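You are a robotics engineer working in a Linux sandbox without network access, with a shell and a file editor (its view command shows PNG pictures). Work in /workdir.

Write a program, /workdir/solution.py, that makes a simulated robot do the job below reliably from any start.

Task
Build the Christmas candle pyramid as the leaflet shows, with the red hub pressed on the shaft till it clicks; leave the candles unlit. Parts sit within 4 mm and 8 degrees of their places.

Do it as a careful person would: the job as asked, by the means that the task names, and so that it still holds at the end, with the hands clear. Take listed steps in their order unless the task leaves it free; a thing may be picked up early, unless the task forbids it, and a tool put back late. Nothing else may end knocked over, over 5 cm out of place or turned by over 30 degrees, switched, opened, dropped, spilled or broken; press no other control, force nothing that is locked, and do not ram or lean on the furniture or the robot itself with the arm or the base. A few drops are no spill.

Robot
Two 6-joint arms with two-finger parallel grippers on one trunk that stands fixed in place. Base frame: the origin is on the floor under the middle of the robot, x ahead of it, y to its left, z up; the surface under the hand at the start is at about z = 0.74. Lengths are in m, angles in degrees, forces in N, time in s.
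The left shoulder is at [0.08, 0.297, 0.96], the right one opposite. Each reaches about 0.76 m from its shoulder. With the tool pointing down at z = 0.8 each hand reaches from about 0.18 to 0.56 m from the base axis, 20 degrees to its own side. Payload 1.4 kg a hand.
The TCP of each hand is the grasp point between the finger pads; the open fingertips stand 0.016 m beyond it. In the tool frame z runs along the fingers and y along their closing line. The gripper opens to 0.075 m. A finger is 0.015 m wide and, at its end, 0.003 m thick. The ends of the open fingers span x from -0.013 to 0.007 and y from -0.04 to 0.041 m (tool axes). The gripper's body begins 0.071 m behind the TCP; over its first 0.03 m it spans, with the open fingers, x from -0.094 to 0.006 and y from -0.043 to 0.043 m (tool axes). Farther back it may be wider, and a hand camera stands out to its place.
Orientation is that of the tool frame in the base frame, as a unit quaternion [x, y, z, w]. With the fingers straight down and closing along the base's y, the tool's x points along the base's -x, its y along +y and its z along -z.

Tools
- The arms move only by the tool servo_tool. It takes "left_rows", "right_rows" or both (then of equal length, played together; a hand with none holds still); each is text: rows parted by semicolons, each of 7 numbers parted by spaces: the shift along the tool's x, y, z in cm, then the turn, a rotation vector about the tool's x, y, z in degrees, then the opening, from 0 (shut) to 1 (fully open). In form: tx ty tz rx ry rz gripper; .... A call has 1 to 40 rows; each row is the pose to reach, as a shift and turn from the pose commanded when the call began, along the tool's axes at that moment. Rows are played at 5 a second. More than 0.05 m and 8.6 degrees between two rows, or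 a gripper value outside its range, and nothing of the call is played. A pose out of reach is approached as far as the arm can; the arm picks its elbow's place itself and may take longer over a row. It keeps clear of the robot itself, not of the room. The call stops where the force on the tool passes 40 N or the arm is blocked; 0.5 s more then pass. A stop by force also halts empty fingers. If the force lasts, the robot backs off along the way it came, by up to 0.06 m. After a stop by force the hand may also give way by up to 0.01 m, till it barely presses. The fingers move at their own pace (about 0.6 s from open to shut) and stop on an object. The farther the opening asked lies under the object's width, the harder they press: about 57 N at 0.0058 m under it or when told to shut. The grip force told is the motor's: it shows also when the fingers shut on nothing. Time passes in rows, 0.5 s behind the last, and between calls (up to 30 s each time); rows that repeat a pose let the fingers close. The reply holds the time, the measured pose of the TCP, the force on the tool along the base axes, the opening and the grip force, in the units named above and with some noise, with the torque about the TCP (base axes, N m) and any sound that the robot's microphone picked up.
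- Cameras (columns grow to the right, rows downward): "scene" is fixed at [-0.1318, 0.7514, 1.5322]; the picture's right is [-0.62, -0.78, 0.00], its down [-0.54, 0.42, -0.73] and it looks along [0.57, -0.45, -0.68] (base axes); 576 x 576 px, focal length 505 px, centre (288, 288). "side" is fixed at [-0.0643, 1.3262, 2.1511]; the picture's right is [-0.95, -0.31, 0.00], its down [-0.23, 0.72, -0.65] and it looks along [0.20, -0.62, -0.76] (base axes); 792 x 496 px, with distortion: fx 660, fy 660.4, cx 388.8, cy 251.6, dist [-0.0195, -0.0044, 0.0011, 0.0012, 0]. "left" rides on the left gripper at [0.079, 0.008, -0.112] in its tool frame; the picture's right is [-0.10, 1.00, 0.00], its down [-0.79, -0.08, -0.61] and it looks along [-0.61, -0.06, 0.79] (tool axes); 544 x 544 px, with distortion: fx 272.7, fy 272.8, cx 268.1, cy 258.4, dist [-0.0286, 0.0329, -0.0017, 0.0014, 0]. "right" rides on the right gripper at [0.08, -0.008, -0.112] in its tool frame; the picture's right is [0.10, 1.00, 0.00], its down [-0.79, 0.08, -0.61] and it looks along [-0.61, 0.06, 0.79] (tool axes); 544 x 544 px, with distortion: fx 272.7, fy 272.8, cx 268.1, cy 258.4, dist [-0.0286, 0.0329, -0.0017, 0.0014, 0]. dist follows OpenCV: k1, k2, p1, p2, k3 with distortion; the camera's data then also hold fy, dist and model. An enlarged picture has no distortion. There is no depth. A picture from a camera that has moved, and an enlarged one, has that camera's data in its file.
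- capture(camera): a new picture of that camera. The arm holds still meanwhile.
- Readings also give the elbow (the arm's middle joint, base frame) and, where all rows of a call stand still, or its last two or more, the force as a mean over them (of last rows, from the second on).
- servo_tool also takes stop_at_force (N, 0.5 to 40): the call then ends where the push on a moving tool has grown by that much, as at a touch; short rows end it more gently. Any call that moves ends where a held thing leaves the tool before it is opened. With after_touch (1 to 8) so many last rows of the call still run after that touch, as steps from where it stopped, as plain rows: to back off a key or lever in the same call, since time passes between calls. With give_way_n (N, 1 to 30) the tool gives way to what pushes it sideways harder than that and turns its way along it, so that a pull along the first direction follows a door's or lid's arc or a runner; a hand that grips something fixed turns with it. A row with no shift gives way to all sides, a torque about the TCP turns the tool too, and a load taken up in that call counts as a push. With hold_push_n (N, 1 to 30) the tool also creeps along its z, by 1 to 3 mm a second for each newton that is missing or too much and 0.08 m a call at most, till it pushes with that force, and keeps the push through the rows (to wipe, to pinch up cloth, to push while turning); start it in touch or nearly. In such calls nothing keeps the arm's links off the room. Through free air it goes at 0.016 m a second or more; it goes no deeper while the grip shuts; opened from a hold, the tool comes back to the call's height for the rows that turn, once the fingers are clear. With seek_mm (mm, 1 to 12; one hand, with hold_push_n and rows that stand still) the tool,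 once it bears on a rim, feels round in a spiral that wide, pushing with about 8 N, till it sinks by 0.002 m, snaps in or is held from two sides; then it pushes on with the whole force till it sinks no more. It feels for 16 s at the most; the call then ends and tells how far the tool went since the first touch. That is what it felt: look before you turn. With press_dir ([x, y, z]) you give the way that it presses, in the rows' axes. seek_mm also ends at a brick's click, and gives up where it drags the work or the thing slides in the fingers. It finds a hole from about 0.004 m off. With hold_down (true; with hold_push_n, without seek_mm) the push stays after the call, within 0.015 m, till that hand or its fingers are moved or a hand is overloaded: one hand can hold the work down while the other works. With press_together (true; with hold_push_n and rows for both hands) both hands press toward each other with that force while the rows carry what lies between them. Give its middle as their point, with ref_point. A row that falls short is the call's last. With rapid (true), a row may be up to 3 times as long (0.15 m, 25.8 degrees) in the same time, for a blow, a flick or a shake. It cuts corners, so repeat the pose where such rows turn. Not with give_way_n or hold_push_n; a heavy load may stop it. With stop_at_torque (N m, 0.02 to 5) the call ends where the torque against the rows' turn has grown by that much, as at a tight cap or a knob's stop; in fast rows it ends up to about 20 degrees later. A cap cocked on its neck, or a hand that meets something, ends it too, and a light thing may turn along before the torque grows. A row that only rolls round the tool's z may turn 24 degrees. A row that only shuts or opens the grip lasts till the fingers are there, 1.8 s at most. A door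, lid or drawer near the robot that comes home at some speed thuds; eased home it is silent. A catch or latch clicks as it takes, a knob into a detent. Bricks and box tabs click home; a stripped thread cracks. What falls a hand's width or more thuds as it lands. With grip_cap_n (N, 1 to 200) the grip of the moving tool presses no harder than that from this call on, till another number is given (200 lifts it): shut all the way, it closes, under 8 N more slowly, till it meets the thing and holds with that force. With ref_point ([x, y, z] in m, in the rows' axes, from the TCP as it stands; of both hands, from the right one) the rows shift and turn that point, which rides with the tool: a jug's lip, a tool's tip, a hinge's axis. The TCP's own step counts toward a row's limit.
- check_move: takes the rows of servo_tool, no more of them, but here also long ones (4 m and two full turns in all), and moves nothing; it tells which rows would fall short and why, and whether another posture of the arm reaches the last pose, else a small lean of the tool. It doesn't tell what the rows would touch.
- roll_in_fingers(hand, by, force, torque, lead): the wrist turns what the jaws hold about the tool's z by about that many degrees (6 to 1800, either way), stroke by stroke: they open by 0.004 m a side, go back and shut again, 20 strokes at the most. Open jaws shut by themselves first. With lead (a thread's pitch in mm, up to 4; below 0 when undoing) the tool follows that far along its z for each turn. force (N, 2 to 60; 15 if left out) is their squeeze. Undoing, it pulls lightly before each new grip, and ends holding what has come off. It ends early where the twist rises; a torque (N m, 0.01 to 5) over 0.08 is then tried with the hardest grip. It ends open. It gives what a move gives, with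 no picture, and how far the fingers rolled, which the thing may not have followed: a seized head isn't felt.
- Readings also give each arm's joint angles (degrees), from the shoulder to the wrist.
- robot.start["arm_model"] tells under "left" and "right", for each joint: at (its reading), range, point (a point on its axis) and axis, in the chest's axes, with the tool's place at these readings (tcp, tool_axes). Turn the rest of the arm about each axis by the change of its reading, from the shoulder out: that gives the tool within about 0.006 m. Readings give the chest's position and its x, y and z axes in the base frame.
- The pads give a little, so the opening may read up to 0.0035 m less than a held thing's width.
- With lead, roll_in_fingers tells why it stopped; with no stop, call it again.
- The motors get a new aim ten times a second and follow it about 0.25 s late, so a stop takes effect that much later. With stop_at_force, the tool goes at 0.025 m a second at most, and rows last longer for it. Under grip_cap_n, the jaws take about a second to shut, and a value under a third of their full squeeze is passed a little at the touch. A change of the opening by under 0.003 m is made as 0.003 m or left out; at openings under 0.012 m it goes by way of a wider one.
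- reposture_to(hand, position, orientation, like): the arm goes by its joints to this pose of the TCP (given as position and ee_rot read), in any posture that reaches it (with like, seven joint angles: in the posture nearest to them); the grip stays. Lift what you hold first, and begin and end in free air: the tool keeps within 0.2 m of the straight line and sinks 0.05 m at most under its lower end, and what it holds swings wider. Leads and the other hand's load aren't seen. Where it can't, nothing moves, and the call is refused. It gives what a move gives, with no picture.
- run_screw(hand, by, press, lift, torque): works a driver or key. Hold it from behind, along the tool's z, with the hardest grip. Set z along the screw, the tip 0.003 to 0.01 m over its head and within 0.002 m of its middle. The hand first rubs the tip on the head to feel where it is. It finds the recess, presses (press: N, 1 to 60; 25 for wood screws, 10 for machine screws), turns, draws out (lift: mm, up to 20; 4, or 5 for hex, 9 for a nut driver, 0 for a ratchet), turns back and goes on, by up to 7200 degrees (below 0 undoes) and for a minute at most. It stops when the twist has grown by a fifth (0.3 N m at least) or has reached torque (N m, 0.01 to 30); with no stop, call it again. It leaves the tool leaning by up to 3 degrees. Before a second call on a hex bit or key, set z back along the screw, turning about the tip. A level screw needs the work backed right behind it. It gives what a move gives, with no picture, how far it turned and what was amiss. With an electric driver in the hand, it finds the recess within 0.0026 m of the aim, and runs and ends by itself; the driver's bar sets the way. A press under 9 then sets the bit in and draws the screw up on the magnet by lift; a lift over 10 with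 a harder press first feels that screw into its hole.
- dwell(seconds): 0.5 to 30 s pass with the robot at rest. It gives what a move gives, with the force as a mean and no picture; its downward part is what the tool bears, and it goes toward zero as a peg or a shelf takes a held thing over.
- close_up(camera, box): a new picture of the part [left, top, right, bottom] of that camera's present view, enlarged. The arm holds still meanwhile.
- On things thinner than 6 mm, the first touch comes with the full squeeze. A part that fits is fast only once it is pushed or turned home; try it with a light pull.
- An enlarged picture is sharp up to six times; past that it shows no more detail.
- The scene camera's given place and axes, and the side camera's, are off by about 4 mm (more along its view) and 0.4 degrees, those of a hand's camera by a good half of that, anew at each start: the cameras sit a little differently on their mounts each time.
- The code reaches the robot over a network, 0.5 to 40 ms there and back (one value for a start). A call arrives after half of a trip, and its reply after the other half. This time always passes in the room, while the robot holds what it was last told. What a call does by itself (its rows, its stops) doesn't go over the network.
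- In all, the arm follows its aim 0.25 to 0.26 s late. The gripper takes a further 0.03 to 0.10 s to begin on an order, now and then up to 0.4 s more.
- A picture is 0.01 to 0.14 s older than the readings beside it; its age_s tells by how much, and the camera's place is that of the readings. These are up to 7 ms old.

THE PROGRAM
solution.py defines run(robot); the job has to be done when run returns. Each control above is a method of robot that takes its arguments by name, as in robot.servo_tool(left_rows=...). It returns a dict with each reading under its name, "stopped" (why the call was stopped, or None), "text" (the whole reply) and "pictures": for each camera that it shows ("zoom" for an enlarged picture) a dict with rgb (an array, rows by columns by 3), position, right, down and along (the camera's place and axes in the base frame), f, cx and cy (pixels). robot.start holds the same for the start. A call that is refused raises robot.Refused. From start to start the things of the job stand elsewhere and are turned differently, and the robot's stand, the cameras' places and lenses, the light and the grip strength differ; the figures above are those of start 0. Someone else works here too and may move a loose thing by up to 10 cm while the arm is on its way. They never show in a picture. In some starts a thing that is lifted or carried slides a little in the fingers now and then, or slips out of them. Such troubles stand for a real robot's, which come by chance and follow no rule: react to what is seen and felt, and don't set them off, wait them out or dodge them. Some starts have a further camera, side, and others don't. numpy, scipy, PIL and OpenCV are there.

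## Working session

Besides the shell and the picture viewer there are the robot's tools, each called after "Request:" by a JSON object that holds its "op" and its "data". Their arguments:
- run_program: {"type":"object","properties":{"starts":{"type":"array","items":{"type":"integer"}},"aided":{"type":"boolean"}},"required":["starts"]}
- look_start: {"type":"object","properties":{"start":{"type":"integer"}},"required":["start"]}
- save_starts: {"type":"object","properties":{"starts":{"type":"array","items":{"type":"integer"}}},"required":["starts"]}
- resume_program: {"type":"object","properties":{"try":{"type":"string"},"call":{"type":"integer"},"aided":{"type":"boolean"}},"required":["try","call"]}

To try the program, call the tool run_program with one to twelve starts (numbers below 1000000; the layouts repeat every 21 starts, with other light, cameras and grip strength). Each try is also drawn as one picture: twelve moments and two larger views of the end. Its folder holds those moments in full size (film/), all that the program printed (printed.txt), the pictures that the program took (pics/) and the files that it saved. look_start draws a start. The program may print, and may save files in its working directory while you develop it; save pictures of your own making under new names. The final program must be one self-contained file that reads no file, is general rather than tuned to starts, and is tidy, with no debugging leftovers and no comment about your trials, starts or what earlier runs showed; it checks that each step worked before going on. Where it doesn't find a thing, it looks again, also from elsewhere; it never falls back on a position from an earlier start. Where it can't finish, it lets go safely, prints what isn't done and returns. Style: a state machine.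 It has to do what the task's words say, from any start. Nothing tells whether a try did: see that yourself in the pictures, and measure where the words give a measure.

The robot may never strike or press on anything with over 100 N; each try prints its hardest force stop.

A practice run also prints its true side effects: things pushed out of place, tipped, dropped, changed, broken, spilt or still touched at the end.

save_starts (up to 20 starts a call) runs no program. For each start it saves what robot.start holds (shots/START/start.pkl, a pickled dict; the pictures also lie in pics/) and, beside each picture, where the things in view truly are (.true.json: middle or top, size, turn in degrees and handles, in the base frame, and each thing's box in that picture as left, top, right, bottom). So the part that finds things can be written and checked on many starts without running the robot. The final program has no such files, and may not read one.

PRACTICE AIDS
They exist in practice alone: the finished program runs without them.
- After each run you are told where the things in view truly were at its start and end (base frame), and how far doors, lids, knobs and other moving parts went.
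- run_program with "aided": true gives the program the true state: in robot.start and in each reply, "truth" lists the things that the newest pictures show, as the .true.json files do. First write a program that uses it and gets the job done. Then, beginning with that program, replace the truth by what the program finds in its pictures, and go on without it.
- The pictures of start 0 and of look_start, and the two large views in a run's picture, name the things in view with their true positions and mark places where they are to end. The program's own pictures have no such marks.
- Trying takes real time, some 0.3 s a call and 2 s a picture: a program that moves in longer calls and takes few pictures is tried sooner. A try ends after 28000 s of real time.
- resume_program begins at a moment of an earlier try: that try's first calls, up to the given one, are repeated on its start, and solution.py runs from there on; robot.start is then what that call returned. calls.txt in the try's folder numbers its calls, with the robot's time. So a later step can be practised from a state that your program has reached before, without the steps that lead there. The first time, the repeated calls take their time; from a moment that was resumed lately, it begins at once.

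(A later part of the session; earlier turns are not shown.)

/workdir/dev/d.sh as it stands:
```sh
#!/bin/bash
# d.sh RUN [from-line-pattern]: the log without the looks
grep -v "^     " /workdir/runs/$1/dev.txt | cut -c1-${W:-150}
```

Request:
{"op": "run_program", "data": {"starts": [0,2,7,9,12,19]}}

```text
start 0: the program ran to its end; ended at 359 s after 261 calls; force stops 0; side effects: none; picture: runs/031_start0/film.png
truly, at the start (base frame, m): eight-sided pyramid base middle [0.52, 0.21, 0.758], turned -90.0 degrees; white turntable middle [0.565, -0.109, 0.84], turned -90.0 degrees; wooden snowman middle [0.294, 0.41, 0.769], turned 92.0 degrees; wooden fir tree middle [0.34, 0.473, 0.782], turned 13.0 degrees; wooden fir tree middle [0.314, 0.17, 0.782], turned 150.0 degrees; turned pillar middle [0.432, 0.072, 0.819], turned -90.0 degrees; turned pillar middle [0.432, 0.026, 0.819], turned -90.0 degrees; turned pillar middle [0.432, -0.02, 0.819], turned -90.0 degrees; turned pillar middle [0.432, -0.066, 0.819], turned -90.0 degrees; top cross middle [0.565, 0.018, 0.761], turned -90.0 degrees; fan paddle middle [0.433, 0.53, 0.771], turned -90.0 degrees; fan paddle middle [0.354, 0.597, 0.749], turned -87.0 degrees; fan paddle middle [0.454, 0.395, 0.756], turned -12.0 degrees; fan paddle middle [0.569, 0.53, 0.771], turned -90.0 degrees; fan paddle middle [0.569, 0.455, 0.771], turned -90.0 degrees; fan paddle middle [0.569, 0.38, 0.771], turned -90.0 degrees
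truly, at the end (base frame, m): eight-sided pyramid base middle [0.52, 0.21, 0.758], turned -90.0 degrees; white turntable middle [0.519, 0.21, 0.845], turned -47.0 degrees; wooden snowman middle [0.494, 0.187, 0.8], turned -47.0 degrees; wooden fir tree middle [0.511, 0.244, 0.804], turned 44.0 degrees; wooden fir tree middle [0.664, 0.033, 0.752], turned -10.0 degrees; turned pillar middle [0.432, 0.072, 0.819], turned -90.0 degrees; turned pillar middle [0.432, 0.026, 0.819], turned -90.0 degrees; turned pillar middle [0.432, -0.02, 0.819], turned -90.0 degrees; turned pillar middle [0.432, -0.066, 0.819], turned -90.0 degrees; top cross middle [0.565, 0.018, 0.761], turned -90.0 degrees; fan paddle middle [0.433, 0.53, 0.771], turned -90.0 degrees; fan paddle middle [0.354, 0.597, 0.749], turned -87.0 degrees; fan paddle middle [0.454, 0.395, 0.756], turned -12.0 degrees; fan paddle middle [0.569, 0.53, 0.771], turned -90.0 degrees; fan paddle middle [0.569, 0.455, 0.771], turned -90.0 degrees; fan paddle middle [0.569, 0.38, 0.771], turned -90.0 degrees
Not done: tree (1), pillar (4), cross (1), candle (4), hub (1), paddle (6), pressing the hub. Last trouble: 'NoneType' object has no attribute 'failures'.
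seated 3 troubles 10 calls 261

start 2: the program ran to its end; ended at 1478 s after 1162 calls; force stops 1, the hardest at 41 N; side effects: none; picture: runs/031_start2/film.png
truly, at the start (base frame, m): eight-sided pyramid base middle [0.526, 0.065, 0.758], turned -89.0 degrees; white turntable middle [0.579, -0.253, 0.84], turned -89.0 degrees; wooden snowman middle [0.289, 0.277, 0.769], turned -111.0 degrees; wooden fir tree middle [0.362, 0.116, 0.785], turned -22.0 degrees; wooden fir tree middle [0.326, 0.004, 0.782], turned -3.0 degrees; turned pillar middle [0.441, -0.076, 0.819], turned -89.0 degrees; turned pillar middle [0.442, -0.122, 0.819], turned -89.0 degrees; turned pillar middle [0.444, -0.168, 0.819], turned -89.0 degrees; turned pillar middle [0.445, -0.214, 0.819], turned -89.0 degrees; top cross middle [0.576, -0.126, 0.761], turned -89.0 degrees; fan paddle middle [0.384, 0.391, 0.771], turned -48.0 degrees; fan paddle middle [0.432, 0.307, 0.771], turned -89.0 degrees; fan paddle middle [0.434, 0.232, 0.771], turned -89.0 degrees; fan paddle middle [0.566, 0.386, 0.771], turned -89.0 degrees; fan paddle middle [0.568, 0.311, 0.771], turned -89.0 degrees; fan paddle middle [0.57, 0.236, 0.771], turned -89.0 degrees
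truly, at the end (base frame, m): eight-sided pyramid base middle [0.524, 0.057, 0.758], turned -87.0 degrees; white turntable middle [0.536, 0.071, 0.855], turned 5.0 degrees; wooden snowman middle [0.566, -0.001, 0.783], turned 55.0 degrees; wooden fir tree middle [0.432, 0.167, 0.761], turned -70.0 degrees; wooden fir tree middle [0.393, 0.109, 0.761], turned 12.0 degrees; turned pillar middle [0.581, 0.104, 0.825], turned -41.0 degrees; turned pillar middle [0.484, 0.009, 0.825], turned -71.0 degrees; turned pillar middle [0.586, 0.003, 0.825], turned -72.0 degrees; turned pillar middle [0.477, 0.112, 0.825], turned -41.0 degrees; top cross middle [0.541, 0.073, 0.88], turned -85.0 degrees; fan paddle middle [0.384, 0.391, 0.771], turned -48.0 degrees; fan paddle middle [0.432, 0.307, 0.771], turned -89.0 degrees; fan paddle middle [0.434, 0.232, 0.771], turned -89.0 degrees; fan paddle middle [0.566, 0.386, 0.771], turned -89.0 degrees; fan paddle middle [0.568, 0.311, 0.771], turned -89.0 degrees; fan paddle middle [0.57, 0.236, 0.771], turned -89.0 degrees
Not done: turntable (1), snowman (1), tree (2), pillar (4), cross (1), paddle (6), pressing the hub. Last trouble: not in sight: pillar, pillar, pillar, cross.
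seated 5 troubles 12 calls 1162

start 7: the program ran to its end; ended at 1632 s after 1441 calls; force stops 3, the hardest at 53 N; side effects: none; picture: runs/031_start7/film.png
truly, at the start (base frame, m): eight-sided pyramid base middle [0.563, 0.163, 0.758], turned 90.0 degrees; white turntable middle [0.555, -0.164, 0.84], turned -92.0 degrees; wooden snowman middle [0.409, 0.263, 0.778], turned -7.0 degrees; wooden fir tree middle [0.349, 0.394, 0.782], turned -85.0 degrees; wooden fir tree middle [0.404, 0.088, 0.782], turned 140.0 degrees; turned pillar middle [0.428, 0.021, 0.819], turned -92.0 degrees; turned pillar middle [0.427, -0.024, 0.819], turned -92.0 degrees; turned pillar middle [0.425, -0.07, 0.819], turned -92.0 degrees; turned pillar middle [0.424, -0.116, 0.819], turned -92.0 degrees; top cross middle [0.559, -0.037, 0.761], turned -92.0 degrees; fan paddle middle [0.403, 0.494, 0.772], turned -134.0 degrees; fan paddle middle [0.441, 0.404, 0.771], turned -92.0 degrees; fan paddle middle [0.356, 0.327, 0.764], turned -107.0 degrees; fan paddle middle [0.579, 0.475, 0.771], turned -92.0 degrees; fan paddle middle [0.577, 0.4, 0.771], turned -92.0 degrees; fan paddle middle [0.574, 0.325, 0.771], turned -92.0 degrees
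truly, at the end (base frame, m): eight-sided pyramid base middle [0.542, 0.173, 0.758], turned 103.0 degrees; white turntable middle [0.541, 0.173, 0.845], turned -82.0 degrees; wooden snowman middle [0.506, 0.168, 0.8], turned -66.0 degrees; wooden fir tree middle [0.563, 0.145, 0.804], turned 67.0 degrees; wooden fir tree middle [0.554, 0.206, 0.804], turned 166.0 degrees; turned pillar middle [0.581, 0.235, 0.824], turned -63.0 degrees; turned pillar middle [0.479, 0.213, 0.824], turned -34.0 degrees; turned pillar middle [0.604, 0.134, 0.824], turned -61.0 degrees; turned pillar middle [0.502, 0.111, 0.824], turned -64.0 degrees; top cross middle [0.542, 0.173, 0.894], turned -77.0 degrees; fan paddle middle [0.404, 0.496, 0.771], turned -132.0 degrees; fan paddle middle [0.441, 0.404, 0.771], turned -92.0 degrees; fan paddle middle [0.356, 0.327, 0.764], turned -107.0 degrees; fan paddle middle [0.579, 0.475, 0.771], turned -92.0 degrees; fan paddle middle [0.577, 0.4, 0.771], turned -92.0 degrees; fan paddle middle [0.575, 0.325, 0.771], turned -92.0 degrees
Not done: candle (2), hub (1), paddle (6), pressing the hub. Last trouble: not in sight: candle.
seated 11 troubles 13 calls 1441

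start 9: the program ran to its end; ended at 1282 s after 1161 calls; force stops 1, the hardest at 43 N; side effects: none; picture: runs/031_start9/film.png
truly, at the start (base frame, m): eight-sided pyramid base middle [0.52, 0.06, 0.758], turned -90.0 degrees; white turntable middle [0.565, -0.259, 0.84], turned -90.0 degrees; wooden snowman middle [0.325, 0.208, 0.778], turned -14.0 degrees; wooden fir tree middle [0.29, 0.139, 0.773], turned -115.0 degrees; wooden fir tree middle [0.314, -0.174, 0.782], turned -164.0 degrees; turned pillar middle [0.432, -0.078, 0.819], turned -90.0 degrees; turned pillar middle [0.432, -0.124, 0.819], turned -90.0 degrees; turned pillar middle [0.432, -0.17, 0.819], turned -90.0 degrees; turned pillar middle [0.432, -0.216, 0.819], turned -90.0 degrees; top cross middle [0.565, -0.132, 0.761], turned -90.0 degrees; fan paddle middle [0.349, 0.436, 0.756], turned -48.0 degrees; fan paddle middle [0.433, 0.305, 0.771], turned -90.0 degrees; fan paddle middle [0.433, 0.23, 0.771], turned -90.0 degrees; fan paddle middle [0.495, 0.384, 0.771], turned 118.0 degrees; fan paddle middle [0.569, 0.305, 0.771], turned -90.0 degrees; fan paddle middle [0.569, 0.23, 0.771], turned -90.0 degrees
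truly, at the end (base frame, m): eight-sided pyramid base middle [0.52, 0.057, 0.758], turned -88.0 degrees; white turntable middle [0.52, 0.057, 0.845], turned -44.0 degrees; wooden snowman middle [0.496, 0.032, 0.8], turned -45.0 degrees; wooden fir tree middle [0.554, 0.048, 0.804], turned -115.0 degrees; wooden fir tree middle [0.511, 0.09, 0.804], turned -116.0 degrees; turned pillar middle [0.57, 0.11, 0.824], turned -69.0 degrees; turned pillar middle [0.574, 0.007, 0.824], turned -87.0 degrees; turned pillar middle [0.47, 0.003, 0.824], turned -57.0 degrees; turned pillar middle [0.466, 0.107, 0.824], turned -29.0 degrees; top cross middle [0.521, 0.057, 0.894], turned -88.0 degrees; fan paddle middle [0.349, 0.436, 0.756], turned -48.0 degrees; fan paddle middle [0.433, 0.305, 0.771], turned -90.0 degrees; fan paddle middle [0.433, 0.23, 0.771], turned -90.0 degrees; fan paddle middle [0.495, 0.384, 0.771], turned 118.0 degrees; fan paddle middle [0.569, 0.305, 0.771], turned -90.0 degrees; fan paddle middle [0.569, 0.23, 0.771], turned -90.0 degrees
Not done: paddle (6), pressing the hub. Last trouble: the hub cannot be pressed home.
seated 14 troubles 12 calls 1161

start 12: the program ran to its end; ended at 1556 s after 1120 calls; force stops 0; side effects: none; picture: runs/031_start12/film.png
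truly, at the start (base frame, m): eight-sided pyramid base middle [0.52, 0.16, 0.758], turned -90.0 degrees; white turntable middle [0.565, -0.159, 0.84], turned -90.0 degrees; wooden snowman middle [0.358, 0.216, 0.781], turned -90.0 degrees; wooden fir tree middle [0.292, 0.22, 0.773], turned 0.0 degrees; wooden fir tree middle [0.363, -0.082, 0.782], turned -168.0 degrees; turned pillar middle [0.432, 0.022, 0.819], turned -90.0 degrees; turned pillar middle [0.432, -0.024, 0.819], turned -90.0 degrees; turned pillar middle [0.432, -0.07, 0.819], turned -90.0 degrees; turned pillar middle [0.432, -0.116, 0.819], turned -90.0 degrees; top cross middle [0.565, -0.032, 0.761], turned -90.0 degrees; fan paddle middle [0.433, 0.48, 0.771], turned -90.0 degrees; fan paddle middle [0.466, 0.383, 0.756], turned -164.0 degrees; fan paddle middle [0.298, 0.334, 0.756], turned 9.0 degrees; fan paddle middle [0.588, 0.497, 0.766], turned 109.0 degrees; fan paddle middle [0.569, 0.405, 0.771], turned -90.0 degrees; fan paddle middle [0.569, 0.33, 0.771], turned -90.0 degrees
truly, at the end (base frame, m): eight-sided pyramid base middle [0.477, 0.145, 0.758], turned 0.0 degrees; white turntable middle [0.479, 0.146, 0.855], turned 1.0 degrees; wooden snowman middle [0.481, 0.12, 0.805], turned 3.0 degrees; wooden fir tree middle [0.51, 0.172, 0.82], turned -110.0 degrees; wooden fir tree middle [0.45, 0.17, 0.819], turned 157.0 degrees; turned pillar middle [0.534, 0.199, 0.825], turned 16.0 degrees; turned pillar middle [0.42, 0.188, 0.826], turned 44.0 degrees; turned pillar middle [0.532, 0.092, 0.825], turned 15.0 degrees; turned pillar middle [0.429, 0.087, 0.825], turned 15.0 degrees; top cross middle [0.479, 0.136, 0.901], turned 6.0 degrees; fan paddle middle [0.433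, 0.48, 0.771], turned -90.0 degrees; fan paddle middle [0.466, 0.383, 0.756], turned -164.0 degrees; fan paddle middle [0.296, 0.333, 0.756], turned 12.0 degrees; fan paddle middle [0.589, 0.497, 0.766], turned 110.0 degrees; fan paddle middle [0.569, 0.405, 0.771], turned -90.0 degrees; fan paddle middle [0.569, 0.33, 0.771], turned -90.0 degrees
Not done: turntable (1), snowman (1), tree (2), pillar (4), cross (1), candle (3), hub (1), paddle (6), pressing the hub. Last trouble: not in sight: pillar, pillar, pillar, pillar, tree, tree, cross, turntable, snowman.
seated 1 troubles 14 calls 1120

start 19: the program ran to its end; ended at 1672 s after 1590 calls; force stops 2, the hardest at 44 N; side effects: none; picture: runs/031_start19/film.png
truly, at the start (base frame, m): eight-sided pyramid base middle [0.601, 0.089, 0.758], turned -3.0 degrees; white turntable middle [0.609, -0.259, 0.84], turned -91.0 degrees; wooden snowman middle [0.465, 0.171, 0.778], turned -7.0 degrees; wooden fir tree middle [0.377, 0.302, 0.782], turned 102.0 degrees; wooden fir tree middle [0.439, 0.053, 0.782], turned 125.0 degrees; turned pillar middle [0.48, -0.076, 0.819], turned -91.0 degrees; turned pillar middle [0.479, -0.122, 0.819], turned -91.0 degrees; turned pillar middle [0.478, -0.168, 0.819], turned -91.0 degrees; turned pillar middle [0.477, -0.214, 0.819], turned -91.0 degrees; top cross middle [0.612, -0.132, 0.761], turned -91.0 degrees; fan paddle middle [0.441, 0.396, 0.772], turned -125.0 degrees; fan paddle middle [0.486, 0.307, 0.771], turned -91.0 degrees; fan paddle middle [0.485, 0.232, 0.771], turned -91.0 degrees; fan paddle middle [0.657, 0.4, 0.755], turned -91.0 degrees; fan paddle middle [0.623, 0.267, 0.771], turned -150.0 degrees; fan paddle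 middle [0.353, 0.135, 0.751], turned -174.0 degrees
truly, at the end (base frame, m): eight-sided pyramid base middle [0.571, 0.072, 0.758], turned -6.0 degrees; white turntable middle [0.571, 0.072, 0.845], turned -72.0 degrees; wooden snowman middle [0.538, 0.061, 0.801], turned -66.0 degrees; wooden fir tree middle [0.598, 0.049, 0.804], turned 108.0 degrees; wooden fir tree middle [0.579, 0.106, 0.805], turned 136.0 degrees; turned pillar middle [0.628, 0.119, 0.824], turned -69.0 degrees; turned pillar middle [0.515, 0.026, 0.824], turned -81.0 degrees; turned pillar middle [0.525, 0.129, 0.824], turned -81.0 degrees; turned pillar middle [0.618, 0.015, 0.824], turned -111.0 degrees; top cross middle [0.572, 0.072, 0.894], turned -96.0 degrees; fan paddle middle [0.442, 0.399, 0.771], turned -122.0 degrees; fan paddle middle [0.487, 0.307, 0.771], turned -91.0 degrees; fan paddle middle [0.486, 0.232, 0.771], turned -91.0 degrees; fan paddle middle [0.657, 0.399, 0.755], turned -91.0 degrees; fan paddle middle [0.626, 0.268, 0.771], turned -146.0 degrees; fan paddle middle [0.354, 0.135, 0.751], turned -174.0 degrees
Not done: snowman (1), tree (2), cross (1), paddle (6), pressing the hub. Last trouble: not in sight: cross.
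seated 10 troubles 18 calls 1590
```

```bash
cd /workdir && W=170 dev/d.sh 031_start0
```

```text
== survey call 0 cpu 2
   found base 0.88 [-0.02 -0.1  -0.  ] tilt 0 yaw -0
   found candle 0.95 [-162.27  -54.98    0.21] tilt 0 yaw 46
   found candle 0.94 [-162.39 -103.17    0.41] tilt 0 yaw -135
   found candle 0.81 [-162.38 -151.16    0.6 ] tilt 0 yaw -171
   found candle 0.91 [-162.48 -199.48    0.62] tilt 0 yaw 173
   found pillar 0.84 [ -87.87 -138.31    2.37] tilt 0 yaw 0
   found pillar 0.83 [ -88.08 -184.39    2.54] tilt 0 yaw -101
   found pillar 0.78 [ -88.32 -276.01    3.52] tilt 0 yaw 152
   found pillar 0.76 [ -88.34 -229.99    3.73] tilt 0 yaw 0
   found tree 0.69 [-179.96  263.09    0.06] tilt 0 yaw -70
   found tree 0.64 [-206.78  -39.78    0.87] tilt 0 yaw 17
   found hub 0.94 [-112.29 -336.92    0.57] tilt 0 yaw 22
   found cross 0.89 [  44.6  -191.69   -0.14] tilt 0 yaw -0
   found turntable 0.95 [  44.9  -319.02    0.7 ] tilt 0 yaw -0
   found snowman 0.67 [-226.21  200.02   -8.5 ] tilt 0 yaw 48
   found paddle 0.94 [-140.14  320.79    7.52] tilt 2 yaw -0
   found paddle 0.93 [-75.37 131.8    2.25] tilt 34 yaw 75
   found paddle 0.90 [ -4.15 246.17   7.45] tilt 3 yaw -0
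   found paddle 0.90 [ -4.23 319.96   8.08] tilt 1 yaw 0
   found paddle 0.87 [-219.36  376.76   -5.52] tilt 52 yaw 1
   found paddle 0.82 [ -4.12 170.91   7.22] tilt 2 yaw -0
== choose call 43 cpu 54
== plan call 43 cpu 54
   route turntable 12.6 [('left', 48, array([ 1., -2., 97.]))] turn 0 1.1s
== take call 43 cpu 55
   grasp miss [ 0.91 -3.73  2.3 ]
   grasp miss [ 1.4  -0.16  1.04]
   width 6.8999999999999995 8.0
== plan call 58 cpu 55
   route turntable 12.7 [] turn 0 0.0s
== put call 58 cpu 55
   put left lean 48 [-0.02 -0.1   6.  ] 12.7
   eyes 2 [array([ 0.68, -0.29, -0.67]), array([ 0.02,  0.89, -0.45])] 0.27490392174640366
   at [  2.83  -2.19 -11.55] [-0.24 -0.62  0.  ] short [ 2.03 -1.82  3.55] [ 5.32 -1.01 -1.2 ]
   at [ 2.57 -1.73 -4.06] [-0.21 -0.28  0.  ] short [ 1.75 -1.58  1.64] [-0.62  0.1   0.99]
   at [ 1.06 -1.46 -4.11] [-0.2  -0.21  0.  ] short [ 0.84 -2.05  1.13] [-3.48  0.3  -0.96]
   at [ 0.51 -0.05  4.62] [-0.3  -0.27  0.  ] short [ 0.65 -1.15  1.27] [ 2.81 -0.4  -0.75]
   at [ 0.27  0.11 12.23] [-0.27 -0.03  0.  ] short [ 1.22 -1.27  1.91] [-0.99  0.2   4.88]
   final [ 0.37 -0.07  0.19 -0.07  0.04  0.  ] at [-0.37  0.06  5.8 ]
== verify call 87 cpu 57
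== choose call 87 cpu 57
== plan call 87 cpu 57
   facing 4.1 0.3 yaw 4
   facing 10.0 0.3 yaw 4
   route snowman 10.1 [('left', 15, array([ 0.,  0., 45.]))] turn 0 0.5s
== take call 94 cpu 58
   grasp miss [-1.73 -1.61 -0.31]
   grasp miss [-0.53 -0.28 -0.63]
   width 20.5 22.0
   facing 6.0 2.2 yaw 4
== plan call 108 cpu 58
   facing 6.7 2.3 yaw 2
   route snowman 8.9 [] turn 0 0.0s
== put call 111 cpu 59
   put left lean 15 [-27.3  -22.65  21.57] 8.9
   eyes 2 [array([ 0.  , -0.26, -0.97]), array([ 0.59,  0.68, -0.43])] 0.34339258668373923
   facing 7.0 3.7 yaw -140
   at [ -0.17  -0.81 -14.36] [-0.45 -0.2  -0.21] short [-0.95  1.33 -0.25] [-4.7   1.81 -0.09]
   at [-1.51 -0.14 -5.49] [-0.06  0.32 -0.05] short [-0.35  1.27  0.  ] [-7.6   2.92  0.06]
   at [-0.66  0.27  3.77] [0.4  0.4  0.56] short [-1.39  0.69 -0.04] [ 3.38 -1.91  0.96]
   at [-0.07 -0.19  6.96] [ 0.45 -0.85  0.13] short [-0.63  0.17  1.07] [ 4.01 -2.41  4.77]
   facing 7.1 -1.5 yaw -139
   final [ 0.51 -0.69 -0.33  0.05 -0.68  0.13] at [-34.93   0.85  16.33]
== verify call 137 cpu 60
== choose call 137 cpu 60
== plan call 137 cpu 60
   route tree 12.5 [('left', 0, array([-0.,  0., 37.]))] turn 0 1.5s
== take call 137 cpu 62
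   grasp miss [-2.08  0.54  0.31]
   width 22.8 24.0
== plan call 149 cpu 63
   route tree 13.0 [] turn 0 0.0s
== put call 149 cpu 63
   put left lean 1 [-5.84 34.59 21.61] 13.0
   eyes 2 [array([ 0.19,  0.41, -0.89]), array([ 0.92, -0.06, -0.39])] 0.27518244501148004
   at [  0.13   2.7  -17.07] [-0.27  0.27 -0.  ] short [ 1.47  1.92 -0.06] [-0.02 -0.1   1.  ]
   at [ 2.38 -0.15 -4.21] [-0.11 -0.25 -0.  ] short [1.66 0.39 0.28] [-5.3   0.41  0.  ]
   at [ 0.71 -0.17 -5.18] [-0.12 -0.01 -0.  ] short [ 0.55  0.52 -0.5 ] [-6.12  0.01  0.79]
   at [0.67 0.19 4.06] [ 0.24 -0.15  0.  ] short [ 0.71  0.59 -0.41] [-1.7   0.    0.17]
   at [ 0.81 -0.08  6.54] [-1.05 -0.19 -0.01] short [1.37 0.45 0.63] [-5.77  0.31  3.49]
   final [ 0.21  0.02 -0.37 -0.03  0.13 -0.  ] at [17.34 30.44 16.37]
== verify call 178 cpu 67
== choose call 178 cpu 67
== plan call 178 cpu 67
   route tree 10.4 [('left', 30, array([ 1.,  2., 50.]))] turn 0 1.0s
== take call 178 cpu 68
   grasp miss [-0.91 -1.98 -0.33]
   grasp miss [-0.84 -2.01 -0.68]
   grasp miss [-0.64 -0.78 -0.48]
   width 16.1 18.000000000000004
== plan call 196 cpu 69
   route tree 7.7 [] turn 0 0.0s
== put call 196 cpu 69
   put left lean 26 [ 33.34 -10.16  21.94] 7.7
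   eyes 2 [array([-0.02, -0.13, -0.99]), array([ 0.06,  0.96, -0.28])] 0.3399864666883672
!! trouble Lost('the tree is not where it was') 
== recover call 202 cpu 71
   regain 0.49 [ 0.8  -0.13  2.21 -0.82 -1.08  0.1 ]
== lay_down call 209 cpu 71
== survey call 214 cpu 72
   confirm base 0.95/1704 [ 0.04 -0.08  0.03  0.01 -0.04  0.04]
   confirm candle 0.86/71 [-0.37  0.08  0.39  0.    0.02 -0.01]
   confirm candle 0.93/84 [-0.22  0.04  0.93 -0.01  0.01  0.  ]
   confirm candle 0.91/80 [-0.08  0.08 -0.24  0.    0.    0.  ]
   confirm candle 0.93/84 [ 0.22  0.53 -0.82  0.    0.   -0.  ]
   confirm pillar 0.82/350 [-0.43 -0.    1.33 -0.    0.05 -0.03]
   confirm pillar 0.82/432 [-0.24  0.04  0.95 -0.02  0.04  0.04]
   confirm pillar 0.82/259 [ 0.18  0.35 -0.12 -0.05 -0.01  0.31]
   confirm pillar 0.78/402 [-0.11  0.06  0.05 -0.04 -0.02  0.2 ]
   confirm tree 0.00/150 [ 0.24 -0.05  0.27 -0.17 -0.07  0.14]
   confirm hub 0.93/755 [-0.1  -0.18 -0.21 -0.    0.01 -0.  ]
   confirm cross 0.90/947 [ 0.03 -0.65  0.28 -0.    0.03  0.03]
   confirm paddle 0.93/389 [-0.29 -0.16  0.58 -0.06 -0.08 -0.07]
   confirm paddle 0.87/390 [-0.    0.08  0.11  0.2  -0.28  0.12]
   confirm paddle 0.89/174 [-0.46 -0.07 -0.41 -0.08 -0.53  0.04]
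   confirm paddle 0.87/187 [ 0.01  1.02 -0.73  2.28 -0.4  -0.4 ]
   confirm paddle 0.80/339 [-0.17 -0.52  0.83  0.14  0.38  0.32]
   confirm paddle 0.85/212 [-0.21 -0.19 -0.11 -0.48 -0.37  0.24]
   rotor 0.81 0.20729145960871878
   confirm turntable 0.87/862 [-0.13 -0.09  0.18 -0.02  0.02 -0.4 ]
   confirm tree 0.75/374 [ 0.06  0.16 -0.46  0.01  0.01  0.25]
   confirm snowman 0.55/362 [ 0.09 -0.56  0.04  0.   -0.01  0.06]
   confirm tree 0.01/339 [ 2.76  1.39  2.56  0.   -0.    0.03]
   confirm tree 0.01/339 [ 2.76  1.39  2.56  0.   -0.    0.03]
   found tree 0.56 [ 155.83 -147.34   10.01] tilt 102 yaw -14
== choose call 251 cpu 94
== plan call 251 cpu 94
   route tree 0.0 [] turn 0 0.3s
!! trouble NoWay('no grip brings the tree to its place') 
== recover call 251 cpu 94
!! trouble AttributeError("'NoneType' object has no attribute 'failures'") Traceback (most recent call last):
  File "solution.py", line 2432, in run
    state = state()
  File "solution.py", line 2645, in recover
    self.route.thing.failures += 1
    ^^^^^^^^^^^^^^^^^^^^^^^^^
AttributeError: 'NoneType' object has no attribute 'failures'

== recover call 252 cpu 94
!! trouble AttributeError("'NoneType' object has no attribute 'failures'") Traceback (most recent call last):
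  File "solution.py", line 2432, in run
    state = state()
  File "solution.py", line 2645, in recover
    self.route.thing.failures += 1
    ^^^^^^^^^^^^^^^^^^^^^^^^^
AttributeError: 'NoneType' object has no attribute 'failures'

== recover call 253 cpu 94
!! trouble AttributeError("'NoneType' object has no attribute 'failures'") Traceback (most recent call last):
  File "solution.py", line 2432, in run
    state = state()
  File "solution.py", line 2645, in recover
    self.route.thing.failures += 1
    ^^^^^^^^^^^^^^^^^^^^^^^^^
AttributeError: 'NoneType' object has no attribute 'failures'

== recover call 254 cpu 94
!! trouble AttributeError("'NoneType' object has no attribute 'failures'") Traceback (most recent call last):
  File "solution.py", line 2432, in run
    state = state()
  File "solution.py", line 2645, in recover
    self.route.thing.failures += 1
    ^^^^^^^^^^^^^^^^^^^^^^^^^
AttributeError: 'NoneType' object has no attribute 'failures'

== recover call 255 cpu 94
!! trouble AttributeError("'NoneType' object has no attribute 'failures'") Traceback (most recent call last):
  File "solution.py", line 2432, in run
    state = state()
  File "solution.py", line 2645, in recover
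    self.route.thing.failures += 1
    ^^^^^^^^^^^^^^^^^^^^^^^^^
AttributeError: 'NoneType' object has no attribute 'failures'

== recover call 256 cpu 94
!! trouble AttributeError("'NoneType' object has no attribute 'failures'") Traceback (most recent call last):
  File "solution.py", line 2432, in run
    state = state()
  File "solution.py", line 2645, in recover
    self.route.thing.failures += 1
    ^^^^^^^^^^^^^^^^^^^^^^^^^
AttributeError: 'NoneType' object has no attribute 'failures'

== recover call 257 cpu 94
!! trouble AttributeError("'NoneType' object has no attribute 'failures'") Traceback (most recent call last):
  File "solution.py", line 2432, in run
    state = state()
  File "solution.py", line 2645, in recover
    self.route.thing.failures += 1
    ^^^^^^^^^^^^^^^^^^^^^^^^^
AttributeError: 'NoneType' object has no attribute 'failures'

== recover call 258 cpu 94
!! trouble AttributeError("'NoneType' object has no attribute 'failures'") Traceback (most recent call last):
  File "solution.py", line 2432, in run
    state = state()
  File "solution.py", line 2645, in recover
    self.route.thing.failures += 1
    ^^^^^^^^^^^^^^^^^^^^^^^^^
AttributeError: 'NoneType' object has no attribute 'failures'
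```

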